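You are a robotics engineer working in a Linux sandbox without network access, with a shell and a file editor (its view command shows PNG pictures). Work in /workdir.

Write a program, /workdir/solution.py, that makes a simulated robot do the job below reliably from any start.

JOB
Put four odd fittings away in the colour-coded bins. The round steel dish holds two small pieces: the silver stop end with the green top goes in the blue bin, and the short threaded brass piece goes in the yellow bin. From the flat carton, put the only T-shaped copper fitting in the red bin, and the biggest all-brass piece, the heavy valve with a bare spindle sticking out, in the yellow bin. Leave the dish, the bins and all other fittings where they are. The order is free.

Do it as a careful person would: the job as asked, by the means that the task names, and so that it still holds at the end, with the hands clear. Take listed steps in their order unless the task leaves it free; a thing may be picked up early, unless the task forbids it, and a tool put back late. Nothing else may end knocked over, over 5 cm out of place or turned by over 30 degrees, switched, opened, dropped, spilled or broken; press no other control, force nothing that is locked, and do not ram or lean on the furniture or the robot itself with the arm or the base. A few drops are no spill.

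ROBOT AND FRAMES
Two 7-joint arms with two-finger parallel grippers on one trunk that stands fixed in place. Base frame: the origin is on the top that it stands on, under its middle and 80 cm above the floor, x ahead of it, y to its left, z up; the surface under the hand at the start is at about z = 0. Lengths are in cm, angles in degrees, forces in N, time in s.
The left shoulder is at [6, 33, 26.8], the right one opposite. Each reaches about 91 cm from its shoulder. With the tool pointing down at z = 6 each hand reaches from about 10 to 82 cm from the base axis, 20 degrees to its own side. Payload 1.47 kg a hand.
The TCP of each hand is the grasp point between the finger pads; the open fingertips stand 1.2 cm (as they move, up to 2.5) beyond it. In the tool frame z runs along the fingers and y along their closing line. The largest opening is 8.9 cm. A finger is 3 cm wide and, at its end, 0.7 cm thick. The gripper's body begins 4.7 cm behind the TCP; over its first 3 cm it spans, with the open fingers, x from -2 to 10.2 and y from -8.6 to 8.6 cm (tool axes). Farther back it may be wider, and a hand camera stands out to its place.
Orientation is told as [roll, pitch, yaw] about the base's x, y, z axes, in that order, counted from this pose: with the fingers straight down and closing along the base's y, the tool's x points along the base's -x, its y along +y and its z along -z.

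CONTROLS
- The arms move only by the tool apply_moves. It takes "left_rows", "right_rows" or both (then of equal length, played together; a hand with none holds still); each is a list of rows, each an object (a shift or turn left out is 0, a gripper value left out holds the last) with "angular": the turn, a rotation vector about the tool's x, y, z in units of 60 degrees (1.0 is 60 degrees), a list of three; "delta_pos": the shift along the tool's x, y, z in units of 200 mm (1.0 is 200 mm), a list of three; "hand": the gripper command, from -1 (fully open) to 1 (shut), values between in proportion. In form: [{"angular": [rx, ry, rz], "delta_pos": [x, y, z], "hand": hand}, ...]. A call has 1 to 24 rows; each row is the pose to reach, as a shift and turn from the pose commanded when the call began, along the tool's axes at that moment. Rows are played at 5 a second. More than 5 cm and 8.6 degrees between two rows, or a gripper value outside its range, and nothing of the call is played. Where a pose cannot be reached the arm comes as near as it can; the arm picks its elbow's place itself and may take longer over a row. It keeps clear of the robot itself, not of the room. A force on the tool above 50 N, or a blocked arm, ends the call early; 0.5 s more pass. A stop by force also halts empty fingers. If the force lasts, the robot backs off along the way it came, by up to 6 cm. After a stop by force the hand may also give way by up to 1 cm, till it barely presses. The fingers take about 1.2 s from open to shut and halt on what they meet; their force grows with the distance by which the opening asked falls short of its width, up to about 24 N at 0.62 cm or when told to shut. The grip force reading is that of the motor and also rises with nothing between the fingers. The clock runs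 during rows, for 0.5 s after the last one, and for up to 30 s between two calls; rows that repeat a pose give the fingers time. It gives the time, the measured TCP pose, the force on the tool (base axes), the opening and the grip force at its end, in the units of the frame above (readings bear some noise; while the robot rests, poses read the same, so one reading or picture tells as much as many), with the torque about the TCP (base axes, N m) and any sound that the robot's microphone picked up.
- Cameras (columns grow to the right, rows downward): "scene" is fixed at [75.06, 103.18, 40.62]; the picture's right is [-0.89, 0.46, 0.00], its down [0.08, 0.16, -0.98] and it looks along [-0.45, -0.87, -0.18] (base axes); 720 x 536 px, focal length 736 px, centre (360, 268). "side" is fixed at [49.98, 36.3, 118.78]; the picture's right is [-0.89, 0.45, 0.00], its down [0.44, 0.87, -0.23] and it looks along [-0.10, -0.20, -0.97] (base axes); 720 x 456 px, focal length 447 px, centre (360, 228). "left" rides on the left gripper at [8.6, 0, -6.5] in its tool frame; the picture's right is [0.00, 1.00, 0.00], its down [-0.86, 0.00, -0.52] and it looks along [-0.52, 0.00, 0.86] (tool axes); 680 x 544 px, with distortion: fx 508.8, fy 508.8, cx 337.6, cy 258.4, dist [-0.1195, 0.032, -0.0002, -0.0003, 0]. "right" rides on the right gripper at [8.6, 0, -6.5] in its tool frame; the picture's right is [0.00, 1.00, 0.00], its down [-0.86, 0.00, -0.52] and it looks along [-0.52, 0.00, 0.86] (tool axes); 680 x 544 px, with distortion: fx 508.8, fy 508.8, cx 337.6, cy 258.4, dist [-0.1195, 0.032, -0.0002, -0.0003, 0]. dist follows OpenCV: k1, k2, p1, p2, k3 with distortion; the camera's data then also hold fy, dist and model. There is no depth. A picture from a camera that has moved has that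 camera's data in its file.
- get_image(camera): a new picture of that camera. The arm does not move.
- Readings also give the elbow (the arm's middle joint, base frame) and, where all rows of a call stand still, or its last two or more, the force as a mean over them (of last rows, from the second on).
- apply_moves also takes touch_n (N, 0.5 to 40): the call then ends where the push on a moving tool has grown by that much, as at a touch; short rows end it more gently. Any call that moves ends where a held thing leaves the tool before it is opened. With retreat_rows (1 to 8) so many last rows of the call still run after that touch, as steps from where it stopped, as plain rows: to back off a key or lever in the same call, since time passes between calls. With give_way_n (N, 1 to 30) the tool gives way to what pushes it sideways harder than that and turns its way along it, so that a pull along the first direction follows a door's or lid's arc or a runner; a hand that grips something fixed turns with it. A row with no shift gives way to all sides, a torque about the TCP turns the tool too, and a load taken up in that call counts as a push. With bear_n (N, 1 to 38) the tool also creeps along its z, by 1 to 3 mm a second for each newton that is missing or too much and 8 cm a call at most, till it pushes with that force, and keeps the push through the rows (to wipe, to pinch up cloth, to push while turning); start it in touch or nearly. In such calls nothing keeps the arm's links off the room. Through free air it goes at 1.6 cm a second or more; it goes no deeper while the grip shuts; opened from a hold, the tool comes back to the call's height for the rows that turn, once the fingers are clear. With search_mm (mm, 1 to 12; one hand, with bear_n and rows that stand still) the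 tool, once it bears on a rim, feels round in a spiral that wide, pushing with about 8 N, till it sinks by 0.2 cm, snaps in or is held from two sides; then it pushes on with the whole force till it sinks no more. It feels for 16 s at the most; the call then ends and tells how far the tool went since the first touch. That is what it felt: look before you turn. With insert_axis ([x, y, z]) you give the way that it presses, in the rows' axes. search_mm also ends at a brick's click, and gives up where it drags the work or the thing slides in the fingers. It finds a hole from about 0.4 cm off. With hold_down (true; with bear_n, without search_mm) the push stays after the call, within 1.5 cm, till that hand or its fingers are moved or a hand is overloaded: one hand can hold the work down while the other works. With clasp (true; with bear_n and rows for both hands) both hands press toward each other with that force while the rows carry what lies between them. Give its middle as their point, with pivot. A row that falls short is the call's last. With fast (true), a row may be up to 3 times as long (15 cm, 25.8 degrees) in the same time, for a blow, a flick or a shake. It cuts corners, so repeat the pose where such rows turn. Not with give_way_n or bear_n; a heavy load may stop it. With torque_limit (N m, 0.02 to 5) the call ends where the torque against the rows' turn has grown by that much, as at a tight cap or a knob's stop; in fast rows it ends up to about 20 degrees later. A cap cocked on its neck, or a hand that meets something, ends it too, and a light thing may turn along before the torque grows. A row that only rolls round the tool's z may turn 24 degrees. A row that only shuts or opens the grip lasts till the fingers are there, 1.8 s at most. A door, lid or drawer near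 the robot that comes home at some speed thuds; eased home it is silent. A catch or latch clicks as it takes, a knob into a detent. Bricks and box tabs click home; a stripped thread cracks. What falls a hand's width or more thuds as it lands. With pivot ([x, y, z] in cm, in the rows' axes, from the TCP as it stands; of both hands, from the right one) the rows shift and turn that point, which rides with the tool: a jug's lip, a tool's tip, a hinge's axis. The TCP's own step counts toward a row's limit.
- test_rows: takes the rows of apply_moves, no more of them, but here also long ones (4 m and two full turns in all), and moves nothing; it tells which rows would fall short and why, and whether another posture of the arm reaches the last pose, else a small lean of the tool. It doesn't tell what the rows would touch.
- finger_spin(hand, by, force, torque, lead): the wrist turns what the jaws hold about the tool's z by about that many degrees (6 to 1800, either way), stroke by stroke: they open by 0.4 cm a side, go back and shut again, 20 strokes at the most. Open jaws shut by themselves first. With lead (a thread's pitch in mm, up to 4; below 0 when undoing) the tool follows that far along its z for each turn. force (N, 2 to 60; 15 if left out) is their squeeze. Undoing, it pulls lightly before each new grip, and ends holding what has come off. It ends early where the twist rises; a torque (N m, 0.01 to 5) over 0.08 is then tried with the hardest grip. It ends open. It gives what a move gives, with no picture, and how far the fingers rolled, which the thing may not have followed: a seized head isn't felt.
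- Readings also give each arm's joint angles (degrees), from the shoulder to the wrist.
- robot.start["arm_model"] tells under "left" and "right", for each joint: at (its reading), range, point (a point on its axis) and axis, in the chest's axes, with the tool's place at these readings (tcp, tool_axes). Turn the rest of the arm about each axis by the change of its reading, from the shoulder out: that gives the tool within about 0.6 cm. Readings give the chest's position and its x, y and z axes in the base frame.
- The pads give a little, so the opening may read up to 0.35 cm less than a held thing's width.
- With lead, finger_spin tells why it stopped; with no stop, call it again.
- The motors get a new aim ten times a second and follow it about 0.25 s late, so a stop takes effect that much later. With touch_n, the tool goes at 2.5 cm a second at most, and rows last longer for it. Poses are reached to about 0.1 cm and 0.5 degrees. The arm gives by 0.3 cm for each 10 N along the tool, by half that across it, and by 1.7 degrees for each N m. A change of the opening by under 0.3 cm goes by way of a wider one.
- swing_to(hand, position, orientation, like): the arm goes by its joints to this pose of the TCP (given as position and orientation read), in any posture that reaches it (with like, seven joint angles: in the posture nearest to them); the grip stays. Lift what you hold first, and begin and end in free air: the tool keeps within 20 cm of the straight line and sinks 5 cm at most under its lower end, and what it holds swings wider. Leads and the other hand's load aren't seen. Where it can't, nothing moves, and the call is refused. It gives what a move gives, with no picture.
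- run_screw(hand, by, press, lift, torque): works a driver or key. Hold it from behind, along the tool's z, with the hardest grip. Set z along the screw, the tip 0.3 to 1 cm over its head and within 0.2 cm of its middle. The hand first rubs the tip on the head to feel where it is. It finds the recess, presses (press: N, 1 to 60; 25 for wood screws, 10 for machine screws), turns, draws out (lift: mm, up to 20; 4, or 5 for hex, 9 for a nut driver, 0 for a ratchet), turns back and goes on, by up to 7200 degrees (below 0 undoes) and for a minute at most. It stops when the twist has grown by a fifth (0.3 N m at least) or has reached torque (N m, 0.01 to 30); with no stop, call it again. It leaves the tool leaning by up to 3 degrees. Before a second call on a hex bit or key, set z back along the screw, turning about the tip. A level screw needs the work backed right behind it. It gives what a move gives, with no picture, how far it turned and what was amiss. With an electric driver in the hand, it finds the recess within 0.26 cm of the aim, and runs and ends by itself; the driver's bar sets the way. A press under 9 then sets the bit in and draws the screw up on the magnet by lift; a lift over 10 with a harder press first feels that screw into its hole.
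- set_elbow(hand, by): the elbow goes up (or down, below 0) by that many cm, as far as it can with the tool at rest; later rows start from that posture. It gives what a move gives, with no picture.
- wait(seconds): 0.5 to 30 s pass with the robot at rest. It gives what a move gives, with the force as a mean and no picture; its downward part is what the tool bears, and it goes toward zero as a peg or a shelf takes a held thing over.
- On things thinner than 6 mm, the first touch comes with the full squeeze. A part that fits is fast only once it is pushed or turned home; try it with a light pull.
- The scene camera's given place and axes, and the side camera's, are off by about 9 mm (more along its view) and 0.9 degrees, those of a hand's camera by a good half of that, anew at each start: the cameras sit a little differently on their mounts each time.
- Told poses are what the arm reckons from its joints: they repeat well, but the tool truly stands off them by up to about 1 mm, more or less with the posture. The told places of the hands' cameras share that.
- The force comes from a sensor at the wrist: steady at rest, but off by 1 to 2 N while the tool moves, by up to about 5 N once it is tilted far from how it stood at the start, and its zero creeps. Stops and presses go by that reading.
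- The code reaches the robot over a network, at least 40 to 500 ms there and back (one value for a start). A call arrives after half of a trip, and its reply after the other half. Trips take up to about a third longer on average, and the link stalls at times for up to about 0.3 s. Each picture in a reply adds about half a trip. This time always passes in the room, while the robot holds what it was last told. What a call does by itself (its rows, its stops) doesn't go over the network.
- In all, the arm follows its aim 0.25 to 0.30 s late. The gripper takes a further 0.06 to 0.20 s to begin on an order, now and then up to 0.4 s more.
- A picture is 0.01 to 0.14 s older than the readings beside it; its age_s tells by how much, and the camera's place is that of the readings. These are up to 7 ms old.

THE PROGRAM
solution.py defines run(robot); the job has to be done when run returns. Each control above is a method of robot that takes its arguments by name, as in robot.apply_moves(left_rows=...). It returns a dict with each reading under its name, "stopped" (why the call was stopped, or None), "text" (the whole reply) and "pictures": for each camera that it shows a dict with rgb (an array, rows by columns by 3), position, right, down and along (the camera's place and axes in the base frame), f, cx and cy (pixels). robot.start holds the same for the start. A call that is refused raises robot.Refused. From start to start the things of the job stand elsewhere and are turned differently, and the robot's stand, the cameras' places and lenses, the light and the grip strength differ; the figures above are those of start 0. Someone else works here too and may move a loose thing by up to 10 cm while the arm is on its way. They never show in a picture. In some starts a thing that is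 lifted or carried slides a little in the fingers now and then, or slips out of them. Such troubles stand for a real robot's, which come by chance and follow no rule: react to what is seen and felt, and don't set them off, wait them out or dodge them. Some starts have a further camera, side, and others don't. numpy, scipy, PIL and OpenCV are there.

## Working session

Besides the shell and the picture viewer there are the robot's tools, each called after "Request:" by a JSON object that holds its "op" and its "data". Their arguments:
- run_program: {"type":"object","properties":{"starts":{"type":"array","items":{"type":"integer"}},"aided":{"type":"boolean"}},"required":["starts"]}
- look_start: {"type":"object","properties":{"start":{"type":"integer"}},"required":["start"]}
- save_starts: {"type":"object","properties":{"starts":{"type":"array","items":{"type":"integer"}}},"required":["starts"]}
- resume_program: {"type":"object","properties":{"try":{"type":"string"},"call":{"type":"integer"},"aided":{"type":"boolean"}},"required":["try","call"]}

Start 0 reads:
t: 0.0
left_position: [32.66, 41.81, 35.9]
left_orientation: [0.0, -0.1, 0.1]
left_wrist_force: [0.0, 0.0, 0.0]
left_moment: [0.0, 0.0, 0.0]
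left_gripper_width: 8.9
left_gripper_force: 0.1
left_joint angles: [-51.1, -41.8, 20.6, 128.0, 13.7, 91.8, 145.2]
left_elbow: [-2.5, 19.5, 51.91]
right_position: [31.89, 3.26, 43.57]
right_orientation: [0.0, 0.0, 0.0]
right_wrist_force: [0.0, 0.0, 0.0]
right_moment: [0.0, 0.0, 0.0]
right_gripper_width: 8.9
right_gripper_force: 0.2
right_joint angles: [48.3, -2.6, 5.9, 85.4, 0.3, 97.1, -125.7]
right_elbow: [8.2, -29.7, 56.31]
chest position: [0.01, 0.01, 26.8]
chest axes: [[1.0, -0.0002, 0.0], [0.0002, 1.0, 0.0], [0.0, 0.0, 1.0]]
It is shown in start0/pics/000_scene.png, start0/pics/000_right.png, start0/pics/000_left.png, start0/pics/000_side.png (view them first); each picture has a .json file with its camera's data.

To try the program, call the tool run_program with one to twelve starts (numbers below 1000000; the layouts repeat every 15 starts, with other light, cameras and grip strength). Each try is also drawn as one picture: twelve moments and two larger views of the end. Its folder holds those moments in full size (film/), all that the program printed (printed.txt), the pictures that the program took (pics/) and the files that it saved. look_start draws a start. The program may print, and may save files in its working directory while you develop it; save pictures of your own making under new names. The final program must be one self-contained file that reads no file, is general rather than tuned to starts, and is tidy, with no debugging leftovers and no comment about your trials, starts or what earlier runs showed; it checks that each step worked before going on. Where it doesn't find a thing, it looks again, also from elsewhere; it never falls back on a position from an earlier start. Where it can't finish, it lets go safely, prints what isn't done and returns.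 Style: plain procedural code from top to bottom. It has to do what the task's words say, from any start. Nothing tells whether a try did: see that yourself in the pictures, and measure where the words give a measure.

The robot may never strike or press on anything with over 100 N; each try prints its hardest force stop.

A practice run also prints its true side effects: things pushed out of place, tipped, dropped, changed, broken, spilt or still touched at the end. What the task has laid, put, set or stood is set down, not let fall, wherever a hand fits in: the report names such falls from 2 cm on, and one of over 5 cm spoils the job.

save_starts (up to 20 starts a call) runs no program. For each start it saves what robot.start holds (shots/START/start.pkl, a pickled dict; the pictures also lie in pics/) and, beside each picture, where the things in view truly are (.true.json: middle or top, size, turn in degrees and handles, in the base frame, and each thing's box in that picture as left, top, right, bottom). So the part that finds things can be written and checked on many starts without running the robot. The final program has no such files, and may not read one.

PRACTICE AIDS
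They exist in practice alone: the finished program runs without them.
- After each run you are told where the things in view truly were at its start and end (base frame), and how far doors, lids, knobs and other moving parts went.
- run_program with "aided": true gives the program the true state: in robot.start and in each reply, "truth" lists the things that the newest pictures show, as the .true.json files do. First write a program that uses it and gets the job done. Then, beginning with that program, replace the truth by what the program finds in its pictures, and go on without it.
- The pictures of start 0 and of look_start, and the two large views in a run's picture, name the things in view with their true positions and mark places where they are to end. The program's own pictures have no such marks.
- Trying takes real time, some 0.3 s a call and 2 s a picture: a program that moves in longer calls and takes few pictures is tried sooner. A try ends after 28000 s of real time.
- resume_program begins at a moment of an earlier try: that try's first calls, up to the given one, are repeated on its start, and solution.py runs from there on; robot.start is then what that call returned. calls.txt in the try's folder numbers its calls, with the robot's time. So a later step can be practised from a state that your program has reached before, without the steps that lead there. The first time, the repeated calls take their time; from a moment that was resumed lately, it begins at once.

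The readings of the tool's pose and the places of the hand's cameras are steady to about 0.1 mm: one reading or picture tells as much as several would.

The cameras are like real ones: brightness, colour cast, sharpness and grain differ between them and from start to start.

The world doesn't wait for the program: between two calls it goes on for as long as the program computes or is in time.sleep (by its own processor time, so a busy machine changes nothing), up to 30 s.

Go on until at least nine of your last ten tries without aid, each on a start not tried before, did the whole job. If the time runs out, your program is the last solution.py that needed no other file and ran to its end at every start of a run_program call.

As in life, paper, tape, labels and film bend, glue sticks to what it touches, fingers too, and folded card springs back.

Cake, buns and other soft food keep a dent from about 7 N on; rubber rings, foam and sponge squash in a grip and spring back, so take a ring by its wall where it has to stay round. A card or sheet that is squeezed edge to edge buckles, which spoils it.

```bash
cd /workdir; ls -laR . | head -50; cat start0/pics/*.json; nproc; free -g; python3 -c "import numpy, scipy, cv2, PIL; print(numpy.__version__, scipy.__version__, cv2.__version__, PIL.__version__)"; pip list 2>/dev/null
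```

```text
.:
total 16
drwxr-xr-x  4 agent agent 4096 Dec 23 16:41 .
drwxr-xr-x 22 root  root  4096 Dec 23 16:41 ..
drwxr-xr-x  2 agent agent 4096 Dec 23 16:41 pics
drwxr-xr-x  3 agent agent 4096 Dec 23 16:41 start0

./pics:
total 8
drwxr-xr-x 2 agent agent 4096 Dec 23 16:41 .
drwxr-xr-x 4 agent agent 4096 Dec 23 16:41 ..

./start0:
total 12
drwxr-xr-x 3 agent agent 4096 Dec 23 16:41 .
drwxr-xr-x 4 agent agent 4096 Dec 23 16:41 ..
drwxr-xr-x 2 agent agent 4096 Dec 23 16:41 pics

./start0/pics:
total 2208
drwxr-xr-x 2 agent agent   4096 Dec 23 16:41 .
drwxr-xr-x 3 agent agent   4096 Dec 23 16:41 ..
-rw-r--r-- 1 agent agent    272 Jan  1  1970 000_left.json
-rw-r--r-- 1 agent agent 470897 Jan  1  1970 000_left.png
-rw-r--r-- 1 agent agent    272 Jan  1  1970 000_right.json
-rw-r--r-- 1 agent agent 572625 Jan  1  1970 000_right.png
-rw-r--r-- 1 agent agent    196 Jan  1  1970 000_scene.json
-rw-r--r-- 1 agent agent 562107 Jan  1  1970 000_scene.png
-rw-r--r-- 1 agent agent    195 Jan  1  1970 000_side.json
-rw-r--r-- 1 agent agent 624364 Jan  1  1970 000_side.png
{"position": [23.86, 41.79, 42.42], "right": [-0.0033, 1.0, -0.0013], "down": [0.8544, 0.0035, 0.5196], "along": [0.5196, 0.0007, -0.8544], "f": 508.8, "cx": 337.6, "cy": 258.4, "fy": 508.8, "dist": [-0.1195, 0.032, -0.0002, -0.0003, 0], "model": "radial", "age_s": 0.023}{"position": [23.25, 3.26, 49.96], "right": [-0.0013, 1.0, -0.0014], "down": [0.8558, 0.0018, 0.5173], "along": [0.5173, -0.0005, -0.8558], "f": 508.8, "cx": 337.6, "cy": 258.4, "fy": 508.8, "dist": [-0.1195, 0.032, -0.0002, -0.0003, 0], "model": "radial", "age_s": 0.031}{"position": [75.06, 103.18, 40.62], "right": [-0.8886, 0.4586, 0.0], "down": [0.0847, 0.1641, -0.9828], "along": [-0.4507, -0.8733, -0.1847], "f": 736.2, "cx": 360.0, "cy": 268.0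, "age_s": 0.039}{"position": [49.98, 36.3, 118.78], "right": [-0.8931, 0.4499, 0.0], "down": [0.4381, 0.8695, -0.2282], "along": [-0.1027, -0.2038, -0.9736], "f": 446.9, "cx": 360.0, "cy": 228.0, "age_s": 0.047}2
               total        used        free      shared  buff/cache   available
Mem:               3           0           3           0           0           3
Swap:              0           0           0
2.3.5 1.16.1 4.12.0 12.3.0
```

View /workdir/start0/pics/000_scene.png

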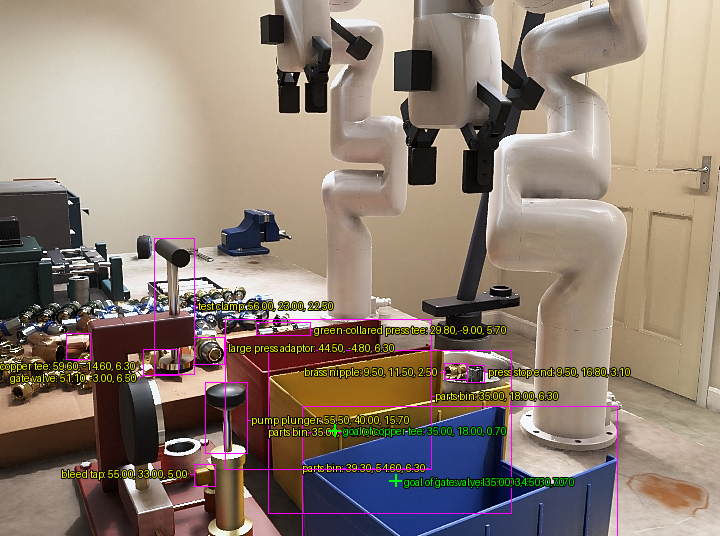

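View /workdir/start0/pics/000_right.png

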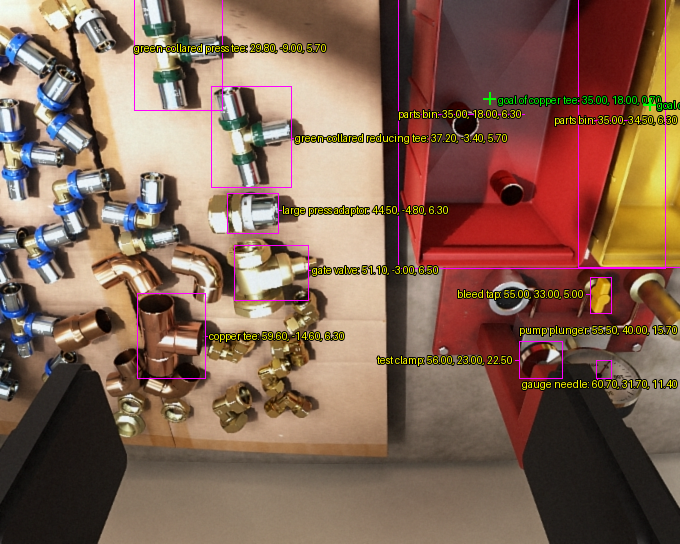

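View /workdir/start0/pics/000_left.png

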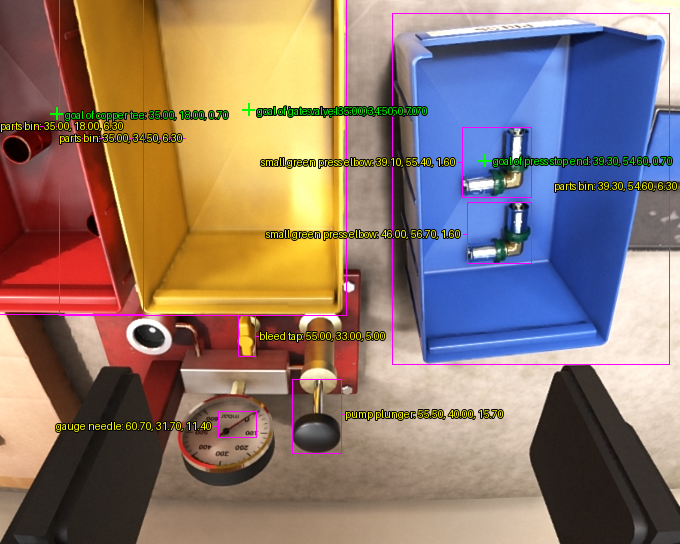

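View /workdir/start0/pics/000_side.png

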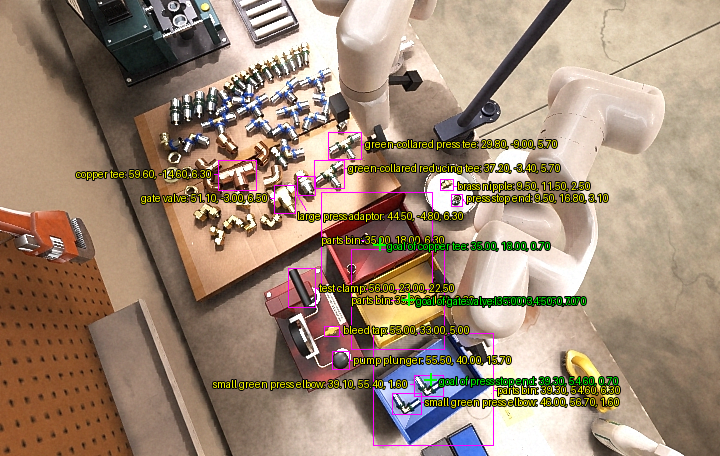

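Request:
{"op": "save_starts", "data": {"starts": [0,1,2,3,4,5,6,7,8,9,10,11,12,13,14]}}

```text
shots/0: start.pkl, pics/000_scene.true.json, pics/000_right.true.json, pics/000_left.true.json, pics/000_side.true.json
shots/1: start.pkl, pics/000_scene.true.json, pics/000_right.true.json, pics/000_left.true.json, pics/000_side.true.json
shots/2: start.pkl, pics/000_scene.true.json, pics/000_right.true.json, pics/000_left.true.json, pics/000_side.true.json
shots/3: start.pkl, pics/000_scene.true.json, pics/000_right.true.json, pics/000_left.true.json, pics/000_side.true.json
shots/4: start.pkl, pics/000_scene.true.json, pics/000_right.true.json, pics/000_left.true.json, pics/000_side.true.json
shots/5: start.pkl, pics/000_scene.true.json, pics/000_right.true.json, pics/000_left.true.json, pics/000_side.true.json
shots/6: start.pkl, pics/000_scene.true.json, pics/000_right.true.json, pics/000_left.true.json, pics/000_side.true.json
shots/7: start.pkl, pics/000_scene.true.json, pics/000_right.true.json, pics/000_left.true.json, pics/000_side.true.json
shots/8: start.pkl, pics/000_scene.true.json, pics/000_right.true.json, pics/000_left.true.json, pics/000_side.true.json
shots/9: start.pkl, pics/000_scene.true.json, pics/000_right.true.json, pics/000_left.true.json, pics/000_side.true.json
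shots/10: start.pkl, pics/000_scene.true.json, pics/000_right.true.json, pics/000_left.true.json, pics/000_side.true.json
shots/11: start.pkl, pics/000_scene.true.json, pics/000_right.true.json, pics/000_left.true.json, pics/000_side.true.json
shots/12: start.pkl, pics/000_scene.true.json, pics/000_right.true.json, pics/000_left.true.json, pics/000_side.true.json
shots/13: start.pkl, pics/000_scene.true.json, pics/000_right.true.json, pics/000_left.true.json, pics/000_side.true.json
shots/14: start.pkl, pics/000_scene.true.json, pics/000_right.true.json, pics/000_left.true.json, pics/000_side.true.json
```

```bash
cd /workdir; ls -la shots/0 shots/0/pics; cat shots/0/pics/000_side.true.json; echo; python3 -c "
import pickle
s=pickle.load(open('shots/0/start.pkl','rb'))
for k,v in s.items():
    if k=='pictures':
        for c,p in v.items():
            print(c,{a:(b if a!='rgb' else b.shape) for a,b in p.items()})
    else: print(k,repr(v))
"
```

```text
shots/0:
total 4280
drwxr-xr-x  3 agent agent    4096 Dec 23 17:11 .
drwxr-xr-x 17 agent agent    4096 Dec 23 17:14 ..
drwxr-xr-x  2 agent agent    4096 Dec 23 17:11 pics
-rw-r--r--  1 agent agent 4367470 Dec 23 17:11 start.pkl

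shots/0/pics:
total 2248
drwxr-xr-x 2 agent agent   4096 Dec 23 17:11 .
drwxr-xr-x 3 agent agent   4096 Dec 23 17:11 ..
-rw-r--r-- 1 agent agent    272 Jan  1  1970 000_left.json
-rw-r--r-- 1 agent agent 478682 Jan  1  1970 000_left.png
-rw-r--r-- 1 agent agent   2686 Jan  1  1970 000_left.true.json
-rw-r--r-- 1 agent agent    272 Jan  1  1970 000_right.json
-rw-r--r-- 1 agent agent 581222 Jan  1  1970 000_right.png
-rw-r--r-- 1 agent agent   2774 Jan  1  1970 000_right.true.json
-rw-r--r-- 1 agent agent    196 Jan  1  1970 000_scene.json
-rw-r--r-- 1 agent agent 569365 Jan  1  1970 000_scene.png
-rw-r--r-- 1 agent agent   2802 Jan  1  1970 000_scene.true.json
-rw-r--r-- 1 agent agent    195 Jan  1  1970 000_side.json
-rw-r--r-- 1 agent agent 624464 Jan  1  1970 000_side.png
-rw-r--r-- 1 agent agent   2891 Jan  1  1970 000_side.true.json
{"time_s": 0.0, "things": [{"name": "press stop end", "centre": [9.5, 16.8, 3.1], "size": [2.6, 2.6, 3.3], "yaw": -90.0, "tilt": 0, "foot_top_z": [1.4, 4.7], "box": [451, 194, 462, 206]}, {"name": "parts bin", "centre": [39.3, 54.6, 6.3], "size": [15.0, 23.5, 12.5], "yaw": -84.0, "tilt": 0, "foot_top_z": [0.0, 12.5], "handles": [[27.9, 53.3, 6.5]], "box": [373, 333, 493, 445]}, {"name": "brass nipple", "centre": [9.5, 11.5, 2.5], "size": [2.5, 2.2, 3.0], "yaw": -90.0, "tilt": 90, "foot_top_z": [1.4, 3.6], "box": [440, 179, 453, 190]}, {"name": "parts bin", "centre": [35.0, 34.5, 6.3], "size": [15.0, 23.5, 12.5], "yaw": -90.0, "tilt": 0, "foot_top_z": [0.0, 12.5], "handles": [[23.6, 34.5, 6.5]], "box": [351, 249, 444, 349]}, {"name": "copper tee", "centre": [59.6, -14.6, 6.3], "size": [6.5, 3.7, 8.9], "yaw": 84.0, "tilt": 90, "foot_top_z": [4.5, 8.2], "box": [218, 160, 256, 190]}, {"name": "parts bin", "centre": [35.0, 18.0, 6.3], "size":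 [15.0, 23.5, 12.5], "yaw": -90.0, "tilt": 0, "foot_top_z": [0.0, 12.5], "handles": [[23.6, 18.0, 6.5]], "box": [321, 192, 432, 289]}, {"name": "gate valve", "centre": [51.1, -3.0, 6.5], "size": [7.6, 4.1, 5.6], "yaw": 96.0, "tilt": 96, "foot_top_z": [3.3, 9.8], "box": [274, 185, 295, 213]}, {"name": "pump plunger", "centre": [55.5, 40.0, 15.7], "handles": [[55.5, 40.0, 17.1]], "moves": "slides", "axis": [0.0, 0.0, -1.0], "now": -0.0, "shut_open": [0.0, 4.0], "box": [332, 351, 349, 369]}, {"name": "test clamp", "centre": [56.0, 23.0, 22.5], "handles": [[56.0, 23.0, 27.0]], "moves": "slides", "axis": [0.0, 0.0, -1.0], "now": 0.01, "shut_open": [0.0, 4.3], "box": [288, 268, 315, 307]}, {"name": "small green press elbow", "centre": [39.1, 55.4, 1.6], "size": [5.6, 2.4, 5.6], "yaw": -84.0, "tilt": 90, "foot_top_z": [0.4, 2.8], "box": [414, 375, 443, 396]}, {"name": "gauge needle", "centre": [60.7, 31.7, 11.4], "moves": "turns", "axis": [1.0, 0.0, 0.0], "pivot": [60.8, 31.5, 11.7], "now": -0.0, "shut_open": [0.0, 275.0]}, {"name": "green-collared reducing tee", "centre": [37.2, -3.4, 5.7], "size": [5.9, 2.6, 8.7], "yaw": 99.0, "tilt": 87, "foot_top_z": [4.0, 7.4], "box": [314, 160, 344, 188]}, {"name": "bleed tap", "centre": [55.0, 33.0, 5.0], "handles": [[55.0, 33.0, 5.1]], "moves": "turns", "axis": [0.0, 0.0, 1.0], "pivot": [55.0, 33.0, 4.2], "now": 0.0, "shut_open": [0.0, 90.0], "box": [324, 326, 339, 336]}, {"name": "green-collared press tee", "centre": [29.8, -9.0, 5.7], "size": [5.9, 2.6, 9.1], "yaw": 94.0, "tilt": 90, "foot_top_z": [4.1, 7.3], "box": [328, 132, 361, 159]}, {"name": "large press adaptor", "centre": [44.5, -4.8, 6.3], "size": [4.2, 3.6, 5.5], "yaw": 4.0, "tilt": 90, "foot_top_z": [4.5, 8.1], "box": [297, 176, 315, 195]}, {"name": "small green press elbow",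 "centre": [46.0, 56.7, 1.6], "size": [5.6, 2.4, 5.6], "yaw": -84.0, "tilt": 90, "foot_top_z": [0.4, 2.8], "box": [392, 393, 421, 414]}]}
stopped None
text 't: 0.0\nleft_position: [32.66, 41.81, 35.9]\nleft_orientation: [0.0, -0.1, 0.1]\nleft_wrist_force: [0.0, 0.0, 0.0]\nleft_moment: [0.0, 0.0, 0.0]\nleft_gripper_width: 8.9\nleft_gripper_force: 0.1\nleft_joint angles: [-51.1, -41.8, 20.6, 128.0, 13.7, 91.8, 145.2]\nleft_elbow: [-2.5, 19.5, 51.91]\nright_position: [31.89, 3.26, 43.57]\nright_orientation: [0.0, 0.0, 0.0]\nright_wrist_force: [0.0, 0.0, 0.0]\nright_moment: [0.0, 0.0, 0.0]\nright_gripper_width: 8.9\nright_gripper_force: 0.2\nright_joint angles: [48.3, -2.6, 5.9, 85.4, 0.3, 97.1, -125.7]\nright_elbow: [8.2, -29.7, 56.31]\nchest position: [0.01, 0.01, 26.8]\nchest axes: [[1.0, -0.0002, 0.0], [0.0002, 1.0, 0.0], [0.0, 0.0, 1.0]]'
t 0.0
left_position [32.66, 41.81, 35.9]
left_orientation [0.0, -0.1, 0.1]
left_wrist_force [0.0, 0.0, 0.0]
left_moment [0.0, 0.0, 0.0]
left_gripper_width 8.9
left_gripper_force 0.1
left_joint angles [-51.1, -41.8, 20.6, 128.0, 13.7, 91.8, 145.2]
left_elbow [-2.5, 19.5, 51.91]
right_position [31.89, 3.26, 43.57]
right_orientation [0.0, 0.0, 0.0]
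right_wrist_force [0.0, 0.0, 0.0]
right_moment [0.0, 0.0, 0.0]
right_gripper_width 8.9
right_gripper_force 0.2
right_joint angles [48.3, -2.6, 5.9, 85.4, 0.3, 97.1, -125.7]
right_elbow [8.2, -29.7, 56.31]
chest position [0.01, 0.01, 26.8]
chest axes [[1.0, -0.0002, 0.0], [0.0002, 1.0, 0.0], [0.0, 0.0, 1.0]]
scene {'position': array([ 75.06, 103.18,  40.62]), 'right': array([-0.8886,  0.4586,  0.    ]), 'down': array([ 0.0847,  0.1641, -0.9828]), 'along': array([-0.4507, -0.8733, -0.1847]), 'f': 736.2, 'cx': 360.0, 'cy': 268.0, 'age_s': 0.039, 'rgb': (536, 720, 3)}
right {'position': array([23.25,  3.26, 49.96]), 'right': array([-0.0013,  1.    , -0.0014]), 'down': array([0.8558, 0.0018, 0.5173]), 'along': array([ 5.173e-01, -5.000e-04, -8.558e-01]), 'f': 508.8, 'cx': 337.6, 'cy': 258.4, 'fy': 508.8, 'dist': array([-0.1195,  0.032 , -0.0002, -0.0003,  0.    ]), 'model': 'radial', 'age_s': 0.031, 'rgb': (544, 680, 3)}
left {'position': array([23.86, 41.79, 42.42]), 'right': array([-0.0033,  1.    , -0.0013]), 'down': array([0.8544, 0.0035, 0.5196]), 'along': array([ 5.196e-01,  7.000e-04, -8.544e-01]), 'f': 508.8, 'cx': 337.6, 'cy': 258.4, 'fy': 508.8, 'dist': array([-0.1195,  0.032 , -0.0002, -0.0003,  0.    ]), 'model': 'radial', 'age_s': 0.023, 'rgb': (544, 680, 3)}
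side {'position': array([ 49.98,  36.3 , 118.78]), 'right': array([-0.8931,  0.4499,  0.    ]), 'down': array([ 0.4381,  0.8695, -0.2282]), 'along': array([-0.1027, -0.2038, -0.9736]), 'f': 446.9, 'cx': 360.0, 'cy': 228.0, 'age_s': 0.047, 'rgb': (456, 720, 3)}
arm_model {'left': {'at': [-51.06, -41.82, 20.61, 128.03, 13.67, 91.75, 145.16], 'range': [[-175.0, 175.0], [-116.0, 118.0], [-175.0, 175.0], [-3.0, 181.0], [-175.0, 175.0], [-95.0, 178.0], [-175.0, 175.0]], 'point': [[6.0, 33.0, 0.0], [6.0, 33.0, 0.0], [-6.28, 17.8, 21.84], [-2.54, 19.49, 25.12], [26.36, 37.47, 33.76], [26.36, 37.47, 33.76], [32.61, 41.83, 24.07]], 'axis': [[0.0, 0.0, -1.0], [-0.7779, 0.6284, 0.0], [0.419, 0.5187, -0.7452], [-0.5632, 0.7923, 0.2347], [-0.8191, -0.5727, -0.0325], [-0.5729, 0.8196, -0.0015], [-0.0025, 0.0001, 1.0]], 'slides': [False, False, False, False, False, False, False], 'tcp': [32.65, 41.82, 9.1], 'tool_axes': [[-1.0, -0.002, -0.0025], [-0.002, 1.0, -0.0001], [0.0025, -0.0001, -1.0]]}, 'right': {'at': [48.34, -2.6, 5.88, 85.44, 0.26, 97.14, -125.72], 'range': [[-175.0, 175.0], [-116.0, 118.0], [-175.0, 175.0], [-3.0, 181.0], [-175.0, 175.0], [-95.0, 178.0], [-175.0, 175.0]], 'point': [[6.0, -33.0, 0.0], [6.0, -33.0, 0.0], [5.12, -33.99, 29.27], [8.18, -29.74, 29.51], [27.45, -2.92, 41.46], [27.45, -2.92, 41.46], [31.89, 3.25, 31.76]], 'axis': [[0.0, 0.0, 1.0], [-0.7471, 0.6647, 0.0], [-0.0301, -0.0338, 0.999], [-0.8112, 0.5847, -0.0046], [0.5797, 0.8053, 0.1243], [-0.8116, 0.5842, -0.0001], [0.0, -0.0001, -1.0]], 'slides': [False, False, False, False, False, False, False], 'tcp': [31.89, 3.25, 16.78], 'tool_axes': [[-1.0, 0.0004, 0.0], [0.0004, 1.0, -0.0001], [0.0, -0.0001, -1.0]]}}
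```

```bash
cd /workdir; mkdir -p dev; python3 -c "
import pickle, json, glob
for i in range(15):
    s=pickle.load(open(f'shots/{i}/start.pkl','rb'))
    print('=====',i, s['left_position'], s['left_orientation'], s['right_position'], s['right_orientation'], s['chest position'], list(s['pictures']), s['arm_model']['left']['point'][0])
    for c in s['pictures']:
        p=s['pictures'][c]; print('   ',c,p['position'],p['f'],p['rgb'].shape)
    seen={}
    for f in glob.glob(f'shots/{i}/pics/*.true.json'):
        for t in json.load(open(f))['things']:
            seen[(t['name'],tuple(t['centre']))]=t
    for k in sorted(seen):
        t=seen[k]
        if t['name'] in ('press stop end','brass nipple','copper tee','gate valve','parts bin','test clamp','pump plunger') or 'dish' in t['name']:
            print('  ',t['name'],t['centre'],t.get('size'),t.get('yaw'),t.get('tilt'),t.get('foot_top_z'))
"
```

```text
===== 0 [32.66, 41.81, 35.9] [0.0, -0.1, 0.1] [31.89, 3.26, 43.57] [0.0, 0.0, 0.0] [0.01, 0.01, 26.8] ['scene', 'right', 'left', 'side'] [6.0, 33.0, 0.0]
    scene [ 75.06 103.18  40.62] 736.2 (536, 720, 3)
    right [23.25  3.26 49.96] 508.8 (544, 680, 3)
    left [23.86 41.79 42.42] 508.8 (544, 680, 3)
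    side [ 49.98  36.3  118.78] 446.9 (456, 720, 3)
   brass nipple [9.5, 11.5, 2.5] [2.5, 2.2, 3.0] -90.0 90 [1.4, 3.6]
   copper tee [59.6, -14.6, 6.3] [6.5, 3.7, 8.9] 84.0 90 [4.5, 8.2]
   gate valve [51.1, -3.0, 6.5] [7.6, 4.1, 5.6] 96.0 96 [3.3, 9.8]
   parts bin [35.0, 18.0, 6.3] [15.0, 23.5, 12.5] -90.0 0 [0.0, 12.5]
   parts bin [35.0, 34.5, 6.3] [15.0, 23.5, 12.5] -90.0 0 [0.0, 12.5]
   parts bin [39.3, 54.6, 6.3] [15.0, 23.5, 12.5] -84.0 0 [0.0, 12.5]
   press stop end [9.5, 16.8, 3.1] [2.6, 2.6, 3.3] -90.0 0 [1.4, 4.7]
   pump plunger [55.5, 40.0, 15.7] None None None None
   test clamp [56.0, 23.0, 22.5] None None None None
===== 1 [33.61, 31.86, 34.55] [-0.1, -0.2, 0.1] [39.14, 1.42, 38.49] [0.0, 0.0, 0.0] [0.01, 0.0, 26.81] ['scene', 'right', 'left', 'side'] [6.0, 33.0, 0.0]
    scene [ 17.39 -71.43  64.47] 736.3 (536, 720, 3)
    right [30.54  1.39 44.86] 508.8 (544, 680, 3)
    left [25.12 31.93 41.08] 508.8 (544, 680, 3)
    side [ 49.66  12.19 121.52] 324.9 (456, 720, 3)
   brass nipple [9.5, 11.5, 2.5] [2.5, 2.2, 3.0] -90.0 90 [1.4, 3.6]
   copper tee [59.6, -14.6, 6.3] [6.5, 3.7, 8.9] 84.0 90 [4.5, 8.2]
   gate valve [51.1, -3.0, 6.5] [7.6, 4.1, 5.6] 96.0 96 [3.3, 9.8]
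   parts bin [35.0, 18.0, 6.3] [15.0, 23.5, 12.5] -90.0 0 [0.0, 12.5]
   parts bin [35.0, 34.5, 6.3] [15.0, 23.5, 12.5] -90.0 0 [0.0, 12.5]
   parts bin [51.3, 59.5, 6.3] [15.0, 23.5, 12.5] 91.0 0 [0.0, 12.5]
   press stop end [9.5, 16.8, 3.1] [2.6, 2.6, 3.3] -90.0 0 [1.4, 4.7]
   pump plunger [55.5, 40.0, 15.7] None None None None
   test clamp [56.0, 23.0, 22.5] None None None None
===== 2 [40.87, 42.03, 40.65] [0.0, 0.0, 0.0] [31.8, 4.1, 39.12] [-0.1, 0.0, 0.0] [-0.0, -0.0, 26.8] ['scene', 'right', 'left', 'side'] [6.0, 33.0, 0.0]
    scene [ 78.87 -58.47  57.9 ] 544.9 (536, 720, 3)
    right [23.16  4.11 45.54] 508.8 (544, 680, 3)
    left [32.28 41.94 47.15] 508.8 (544, 680, 3)
    side [ 41.9   17.8  121.71] 464.8 (456, 720, 3)
   brass nipple [9.5, 11.5, 2.5] [2.5, 2.2, 3.0] -90.0 90 [1.4, 3.6]
   copper tee [59.6, -14.6, 6.3] [6.5, 3.7, 8.9] 84.0 90 [4.5, 8.2]
   gate valve [51.1, -3.0, 6.5] [7.6, 4.1, 5.6] 96.0 96 [3.3, 9.8]
   parts bin [35.0, 18.0, 6.3] [15.0, 23.5, 12.5] -90.0 0 [0.0, 12.5]
   parts bin [35.0, 34.5, 6.3] [15.0, 23.5, 12.5] -90.0 0 [0.0, 12.5]
   parts bin [48.4, 52.9, 6.3] [15.0, 23.5, 12.5] -96.0 0 [0.0, 12.5]
   press stop end [9.5, 16.8, 3.1] [2.6, 2.6, 3.3] -90.0 0 [1.4, 4.7]
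   pump plunger [55.5, 40.0, 15.7] None None None None
   test clamp [56.0, 23.0, 22.5] None None None None
===== 3 [33.5, 32.04, 35.48] [0.1, 0.0, 0.0] [39.13, 1.21, 38.66] [0.0, 0.0, 0.0] [0.01, -0.01, 26.8] ['scene', 'right', 'left', 'side'] [6.0, 33.0, 0.0]
    scene [  35.02 -103.19   74.73] 736.3 (536, 720, 3)
    right [30.5   1.21 45.05] 508.8 (544, 680, 3)
    left [24.93 32.12 42.04] 508.8 (544, 680, 3)
    side [ 66.17   9.52 114.43] 441.9 (456, 720, 3)
   brass nipple [9.5, 11.5, 2.5] [2.5, 2.2, 3.0] -90.0 90 [1.4, 3.6]
   copper tee [59.6, -14.6, 6.3] [6.5, 3.7, 8.9] 84.0 90 [4.5, 8.2]
   gate valve [51.1, -3.0, 6.5] [7.6, 4.1, 5.6] 96.0 96 [3.3, 9.8]
   parts bin [35.0, 18.0, 6.3] [15.0, 23.5, 12.5] -90.0 0 [0.0, 12.5]
   parts bin [35.0, 34.5, 6.3] [15.0, 23.5, 12.5] -90.0 0 [0.0, 12.5]
   parts bin [57.5, 55.8, 6.3] [15.0, 23.5, 12.5] -104.0 0 [0.0, 12.5]
   press stop end [9.5, 16.8, 3.1] [2.6, 2.6, 3.3] -90.0 0 [1.4, 4.7]
   pump plunger [55.5, 40.0, 15.7] None None None None
   test clamp [56.0, 23.0, 22.5] None None None None
===== 4 [33.62, 47.06, 35.88] [0.1, -0.1, -0.1] [31.92, 2.72, 37.14] [0.1, 0.0, -0.1] [-0.01, -0.01, 26.79] ['scene', 'right', 'left', 'side'] [6.0, 33.0, 0.0]
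    scene [ 60.63 -65.63  58.59] 548.9 (536, 720, 3)
    right [23.28  2.71 43.52] 508.8 (544, 680, 3)
    left [24.96 46.93 42.38] 508.8 (544, 680, 3)
    side [ 43.21 -15.46 151.87] 591.9 (456, 720, 3)
   brass nipple [4.5, 11.5, 2.5] [2.5, 2.2, 3.0] -90.0 90 [1.4, 3.6]
   copper tee [54.6, -14.6, 6.3] [6.5, 3.7, 8.9] 84.0 90 [4.5, 8.2]
   gate valve [46.1, -3.0, 6.5] [7.6, 4.1, 5.6] 96.0 96 [3.3, 9.8]
   parts bin [30.0, 18.0, 6.3] [15.0, 23.5, 12.5] -90.0 0 [0.0, 12.5]
   parts bin [30.0, 34.5, 6.3] [15.0, 23.5, 12.5] -90.0 0 [0.0, 12.5]
   parts bin [40.6, 55.6, 6.3] [15.0, 23.5, 12.5] 84.0 0 [0.0, 12.5]
   press stop end [4.5, 16.8, 3.1] [2.6, 2.6, 3.3] -90.0 0 [1.4, 4.7]
   pump plunger [50.5, 40.0, 15.7] None None None None
   test clamp [51.0, 23.0, 22.5] None None None None
===== 5 [29.11, 39.55, 41.35] [0.1, 0.0, 0.0] [31.94, 2.71, 42.63] [0.0, 0.0, 0.0] [0.0, 0.01, 26.81] ['scene', 'right', 'left', 'side'] [6.0, 33.0, 0.0]
    scene [ 41.58 113.96  46.64] 736.3 (536, 720, 3)
    right [23.32  2.72 49.02] 508.8 (544, 680, 3)
    left [20.53 39.7  47.92] 508.8 (544, 680, 3)
    side [ 38.79   1.95 121.2 ] 380.0 (456, 720, 3)
   brass nipple [9.5, 11.5, 2.5] [2.5, 2.2, 3.0] -90.0 90 [1.4, 3.6]
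   copper tee [59.6, -14.6, 6.3] [6.5, 3.7, 8.9] 84.0 90 [4.5, 8.2]
   gate valve [51.1, -3.0, 6.5] [7.6, 4.1, 5.6] 96.0 96 [3.3, 9.8]
   parts bin [35.0, 18.0, 6.3] [15.0, 23.5, 12.5] -90.0 0 [0.0, 12.5]
   parts bin [35.0, 34.5, 6.3] [15.0, 23.5, 12.5] -90.0 0 [0.0, 12.5]
   parts bin [45.5, 53.8, 6.3] [15.0, 23.5, 12.5] 81.0 0 [0.0, 12.5]
   press stop end [9.5, 16.8, 3.1] [2.6, 2.6, 3.3] -90.0 0 [1.4, 4.7]
   pump plunger [55.5, 40.0, 15.7] None None None None
   test clamp [56.0, 23.0, 22.5] None None None None
===== 6 [36.29, 46.41, 36.58] [0.0, 0.1, -0.1] [31.81, 4.24, 43.97] [0.0, 0.0, -0.1] [-0.01, 0.01, 26.81] ['scene', 'right', 'left', 'side'] [6.0, 33.0, 0.0]
    scene [ 76.01 -98.47  67.5 ] 736.3 (536, 720, 3)
    right [23.17  4.27 50.36] 508.8 (544, 680, 3)
    left [27.57 46.39 43.12] 508.8 (544, 680, 3)
    side [ 74.44  20.07 148.75] 626.4 (456, 720, 3)
   brass nipple [9.5, 11.5, 2.5] [2.5, 2.2, 3.0] -90.0 90 [1.4, 3.6]
   copper tee [59.6, -14.6, 6.3] [6.5, 3.7, 8.9] 84.0 90 [4.5, 8.2]
   gate valve [51.1, -3.0, 6.5] [7.6, 4.1, 5.6] 96.0 96 [3.3, 9.8]
   parts bin [35.0, 18.0, 6.3] [15.0, 23.5, 12.5] -90.0 0 [0.0, 12.5]
   parts bin [35.0, 34.5, 6.3] [15.0, 23.5, 12.5] -90.0 0 [0.0, 12.5]
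   parts bin [38.6, 53.9, 6.3] [15.0, 23.5, 12.5] 92.0 0 [0.0, 12.5]
   press stop end [9.5, 16.8, 3.1] [2.6, 2.6, 3.3] -90.0 0 [1.4, 4.7]
   pump plunger [55.5, 40.0, 15.7] None None None None
   test clamp [56.0, 23.0, 22.5] None None None None
===== 7 [36.08, 40.32, 38.85] [0.0, 0.0, -0.1] [46.25, 0.03, 35.52] [0.1, 0.0, -0.1] [0.01, 0.01, 26.8] ['scene', 'right', 'left', 'side'] [6.0, 33.0, 0.0]
    scene [  56.05 -105.05   65.99] 736.3 (536, 720, 3)
    right [3.757e+01 3.000e-02 4.185e+01] 508.8 (544, 680, 3)
    left [27.62 40.34 45.42] 508.8 (544, 680, 3)
    side [ 62.27  13.21 116.31] 457.6 (456, 720, 3)
   brass nipple [9.5, 11.5, 2.5] [2.5, 2.2, 3.0] -90.0 90 [1.4, 3.6]
   copper tee [59.6, -14.6, 6.3] [6.5, 3.7, 8.9] 84.0 90 [4.5, 8.2]
   gate valve [51.1, -3.0, 6.5] [7.6, 4.1, 5.6] 96.0 96 [3.3, 9.8]
   parts bin [35.0, 18.0, 6.3] [15.0, 23.5, 12.5] -90.0 0 [0.0, 12.5]
   parts bin [35.0, 34.5, 6.3] [15.0, 23.5, 12.5] -90.0 0 [0.0, 12.5]
   parts bin [44.2, 54.7, 6.3] [15.0, 23.5, 12.5] -95.0 0 [0.0, 12.5]
   press stop end [9.5, 16.8, 3.1] [2.6, 2.6, 3.3] -90.0 0 [1.4, 4.7]
   pump plunger [55.5, 40.0, 15.7] None None None None
   test clamp [56.0, 23.0, 22.5] None None None None
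===== 8 [40.91, 52.62, 41.2] [0.0, 0.0, 0.0] [39.15, -0.29, 41.6] [0.0, 0.0, 0.0] [-0.02, 0.01, 26.8] ['scene', 'right', 'left', 'side'] [6.0, 33.0, 0.0]
    scene [ 46.83 -70.7   63.56] 572.0 (536, 720, 3)
    right [30.53 -0.3  47.97] 508.8 (544, 680, 3)
    left [32.39 52.69 47.74] 508.8 (544, 680, 3)
    side [ 39.66  18.06 120.93] 574.8 (456, 720, 3)
   brass nipple [9.5, 11.5, 2.5] [2.5, 2.2, 3.0] -90.0 90 [1.4, 3.6]
   copper tee [59.6, -14.6, 6.3] [6.5, 3.7, 8.9] 84.0 90 [4.5, 8.2]
   gate valve [51.1, -3.0, 6.5] [7.6, 4.1, 5.6] 96.0 96 [3.3, 9.8]
   parts bin [17.9, 52.1, 6.3] [15.0, 23.5, 12.5] 91.0 0 [0.0, 12.5]
   parts bin [35.0, 18.0, 6.3] [15.0, 23.5, 12.5] -90.0 0 [0.0, 12.5]
   parts bin [35.0, 34.5, 6.3] [15.0, 23.5, 12.5] -90.0 0 [0.0, 12.5]
   press stop end [9.5, 16.8, 3.1] [2.6, 2.6, 3.3] -90.0 0 [1.4, 4.7]
   pump plunger [55.5, 40.0, 15.7] None None None None
   test clamp [56.0, 23.0, 22.5] None None None None
===== 9 [33.07, 40.19, 39.82] [0.0, 0.0, 0.0] [46.31, 1.34, 35.91] [0.2, -0.1, 0.0] [0.01, -0.0, 26.8] ['scene', 'right', 'left', 'side'] [6.0, 33.0, 0.0]
    scene [ 68.27 -63.01  54.73] 550.4 (536, 720, 3)
    right [37.7   1.33 42.27] 508.8 (544, 680, 3)
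    left [24.33 40.33 46.37] 508.8 (544, 680, 3)
    side [ 65.36   3.4  150.05] 609.7 (456, 720, 3)
   brass nipple [4.5, 11.5, 2.5] [2.5, 2.2, 3.0] -90.0 90 [1.4, 3.6]
   copper tee [54.6, -14.6, 6.3] [6.5, 3.7, 8.9] 84.0 90 [4.5, 8.2]
   gate valve [46.1, -3.0, 6.5] [7.6, 4.1, 5.6] 96.0 96 [3.3, 9.8]
   parts bin [30.0, 18.0, 6.3] [15.0, 23.5, 12.5] -90.0 0 [0.0, 12.5]
   parts bin [30.0, 34.5, 6.3] [15.0, 23.5, 12.5] -90.0 0 [0.0, 12.5]
   parts bin [37.3, 56.3, 6.3] [15.0, 23.5, 12.5] 79.0 0 [0.0, 12.5]
   press stop end [4.5, 16.8, 3.1] [2.6, 2.6, 3.3] -90.0 0 [1.4, 4.7]
   pump plunger [50.5, 40.0, 15.7] None None None None
   test clamp [51.0, 23.0, 22.5] None None None None
===== 10 [36.3, 45.29, 36.78] [0.0, 0.0, -0.1] [46.34, 0.52, 37.07] [0.0, -0.1, -0.2] [0.0, -0.01, 26.8] ['scene', 'right', 'left', 'side'] [6.0, 33.0, 0.0]
    scene [ 47.25 -70.25  62.  ] 594.5 (536, 720, 3)
    right [37.72  0.53 43.43] 508.8 (544, 680, 3)
    left [27.81 45.44 43.35] 508.8 (544, 680, 3)
    side [ -1.58   3.33 118.79] 422.1 (456, 720, 3)
   brass nipple [9.5, 11.5, 2.5] [2.5, 2.2, 3.0] -90.0 90 [1.4, 3.6]
   copper tee [59.6, -14.6, 6.3] [6.5, 3.7, 8.9] 84.0 90 [4.5, 8.2]
   gate valve [51.1, -3.0, 6.5] [7.6, 4.1, 5.6] 96.0 96 [3.3, 9.8]
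   parts bin [35.0, 18.0, 6.3] [15.0, 23.5, 12.5] -90.0 0 [0.0, 12.5]
   parts bin [35.0, 34.5, 6.3] [15.0, 23.5, 12.5] -90.0 0 [0.0, 12.5]
   parts bin [38.4, 57.2, 6.3] [15.0, 23.5, 12.5] 93.0 0 [0.0, 12.5]
   press stop end [9.5, 16.8, 3.1] [2.6, 2.6, 3.3] -90.0 0 [1.4, 4.7]
   pump plunger [55.5, 40.0, 15.7] None None None None
   test clamp [56.0, 23.0, 22.5] None None None None
===== 11 [33.37, 44.62, 39.95] [0.0, 0.0, 0.1] [39.15, 0.13, 39.44] [0.0, 0.0, 0.0] [0.01, -0.02, 26.77] ['scene', 'right', 'left', 'side'] [6.0, 33.0, 0.0]
    scene [ 62.23 105.66  58.23] 716.7 (536, 720, 3)
    right [30.49  0.13 45.82] 508.8 (544, 680, 3)
    left [24.68 44.71 46.51] 508.8 (544, 680, 3)
    side [ 59.34  23.   118.  ] 492.8 (456, 720, 3)
   brass nipple [9.5, 11.5, 2.5] [2.5, 2.2, 3.0] -90.0 90 [1.4, 3.6]
   copper tee [59.6, -14.6, 6.3] [6.5, 3.7, 8.9] 84.0 90 [4.5, 8.2]
   gate valve [51.1, -3.0, 6.5] [7.6, 4.1, 5.6] 96.0 96 [3.3, 9.8]
   parts bin [35.0, 18.0, 6.3] [15.0, 23.5, 12.5] -90.0 0 [0.0, 12.5]
   parts bin [35.0, 34.5, 6.3] [15.0, 23.5, 12.5] -90.0 0 [0.0, 12.5]
   parts bin [43.6, 54.6, 6.3] [15.0, 23.5, 12.5] -103.0 0 [0.0, 12.5]
   press stop end [9.5, 16.8, 3.1] [2.6, 2.6, 3.3] -90.0 0 [1.4, 4.7]
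   pump plunger [55.5, 40.0, 15.7] None None None None
   test clamp [56.0, 23.0, 22.5] None None None None
===== 12 [37.81, 53.03, 38.93] [0.0, 0.0, 0.0] [46.24, 0.49, 36.76] [-0.1, 0.0, 0.0] [-0.01, -0.02, 26.8] ['scene', 'right', 'left', 'side'] [6.0, 33.0, 0.0]
    scene [ 53.   -71.62  52.9 ] 626.3 (536, 720, 3)
    right [37.61  0.47 43.17] 508.8 (544, 680, 3)
    left [29.17 52.92 45.47] 508.8 (544, 680, 3)
    side [ 57.77   1.92 112.95] 431.1 (456, 720, 3)
   brass nipple [4.5, 11.5, 2.5] [2.5, 2.2, 3.0] -90.0 90 [1.4, 3.6]
   copper tee [54.6, -14.6, 6.3] [6.5, 3.7, 8.9] 84.0 90 [4.5, 8.2]
   gate valve [46.1, -3.0, 6.5] [7.6, 4.1, 5.6] 96.0 96 [3.3, 9.8]
   parts bin [22.4, 51.4, 6.3] [15.0, 23.5, 12.5] -90.0 0 [0.0, 12.5]
   parts bin [30.0, 18.0, 6.3] [15.0, 23.5, 12.5] -90.0 0 [0.0, 12.5]
   parts bin [30.0, 34.5, 6.3] [15.0, 23.5, 12.5] -90.0 0 [0.0, 12.5]
   press stop end [4.5, 16.8, 3.1] [2.6, 2.6, 3.3] -90.0 0 [1.4, 4.7]
   pump plunger [50.5, 40.0, 15.7] None None None None
   test clamp [51.0, 23.0, 22.5] None None None None
===== 13 [36.74, 41.82, 39.92] [0.0, 0.0, 0.0] [39.1, 2.82, 37.22] [0.1, 0.0, -0.1] [0.02, 0.01, 26.79] ['scene', 'right', 'left', 'side'] [6.0, 33.0, 0.0]
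    scene [75.23 97.28 62.65] 713.6 (536, 720, 3)
    right [30.49  2.84 43.59] 508.8 (544, 680, 3)
    left [28.08 41.97 46.49] 508.8 (544, 680, 3)
    side [ 41.    27.72 122.53] 447.4 (456, 720, 3)
   brass nipple [9.5, 11.5, 2.5] [2.5, 2.2, 3.0] -90.0 90 [1.4, 3.6]
   copper tee [59.6, -14.6, 6.3] [6.5, 3.7, 8.9] 84.0 90 [4.5, 8.2]
   gate valve [51.1, -3.0, 6.5] [7.6, 4.1, 5.6] 96.0 96 [3.3, 9.8]
   parts bin [35.0, 18.0, 6.3] [15.0, 23.5, 12.5] -90.0 0 [0.0, 12.5]
   parts bin [35.0, 34.5, 6.3] [15.0, 23.5, 12.5] -90.0 0 [0.0, 12.5]
   parts bin [46.2, 57.5, 6.3] [15.0, 23.5, 12.5] -91.0 0 [0.0, 12.5]
   press stop end [9.5, 16.8, 3.1] [2.6, 2.6, 3.3] -90.0 0 [1.4, 4.7]
   pump plunger [55.5, 40.0, 15.7] None None None None
   test clamp [56.0, 23.0, 22.5] None None None None
===== 14 [44.36, 47.6, 40.9] [0.0, 0.0, -0.1] [31.94, 2.65, 40.4] [0.1, 0.0, 0.0] [0.01, -0.01, 26.79] ['scene', 'right', 'left', 'side'] [6.0, 33.0, 0.0]
    scene [ 68.3  -62.59  62.43] 557.9 (536, 720, 3)
    right [23.42  2.64 46.62] 508.8 (544, 680, 3)
    left [35.66 47.7  47.45] 508.8 (544, 680, 3)
    side [ 32.18  12.25 122.14] 454.6 (456, 720, 3)
   brass nipple [9.5, 11.5, 2.5] [2.5, 2.2, 3.0] -90.0 90 [1.4, 3.6]
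   copper tee [59.6, -14.6, 6.3] [6.5, 3.7, 8.9] 84.0 90 [4.5, 8.2]
   gate valve [51.1, -3.0, 6.5] [7.6, 4.1, 5.6] 96.0 96 [3.3, 9.8]
   parts bin [35.0, 18.0, 6.3] [15.0, 23.5, 12.5] -90.0 0 [0.0, 12.5]
   parts bin [35.0, 34.5, 6.3] [15.0, 23.5, 12.5] -90.0 0 [0.0, 12.5]
   parts bin [41.7, 51.7, 6.3] [15.0, 23.5, 12.5] 94.0 0 [0.0, 12.5]
   press stop end [9.5, 16.8, 3.1] [2.6, 2.6, 3.3] -90.0 0 [1.4, 4.7]
   pump plunger [55.5, 40.0, 15.7] None None None None
   test clamp [56.0, 23.0, 22.5] None None None None
```

```bash
cd /workdir; python3 -c "
from PIL import Image
for cam,(w,h) in (('side',(600,380)),('right',(476,381))):
  for part in range(2):
    ids=list(range(15))[part*9:part*9+9]
    im=Image.new('RGB',(w*3,h*((len(ids)+2)//3)))
    for k,i in enumerate(ids):
        im.paste(Image.open(f'shots/{i}/pics/000_{cam}.png').resize((w,h)),((k%3)*w,(k//3)*h))
    im.save(f'dev/m_{cam}{part}.png')
"
```

```text
(no output)
```

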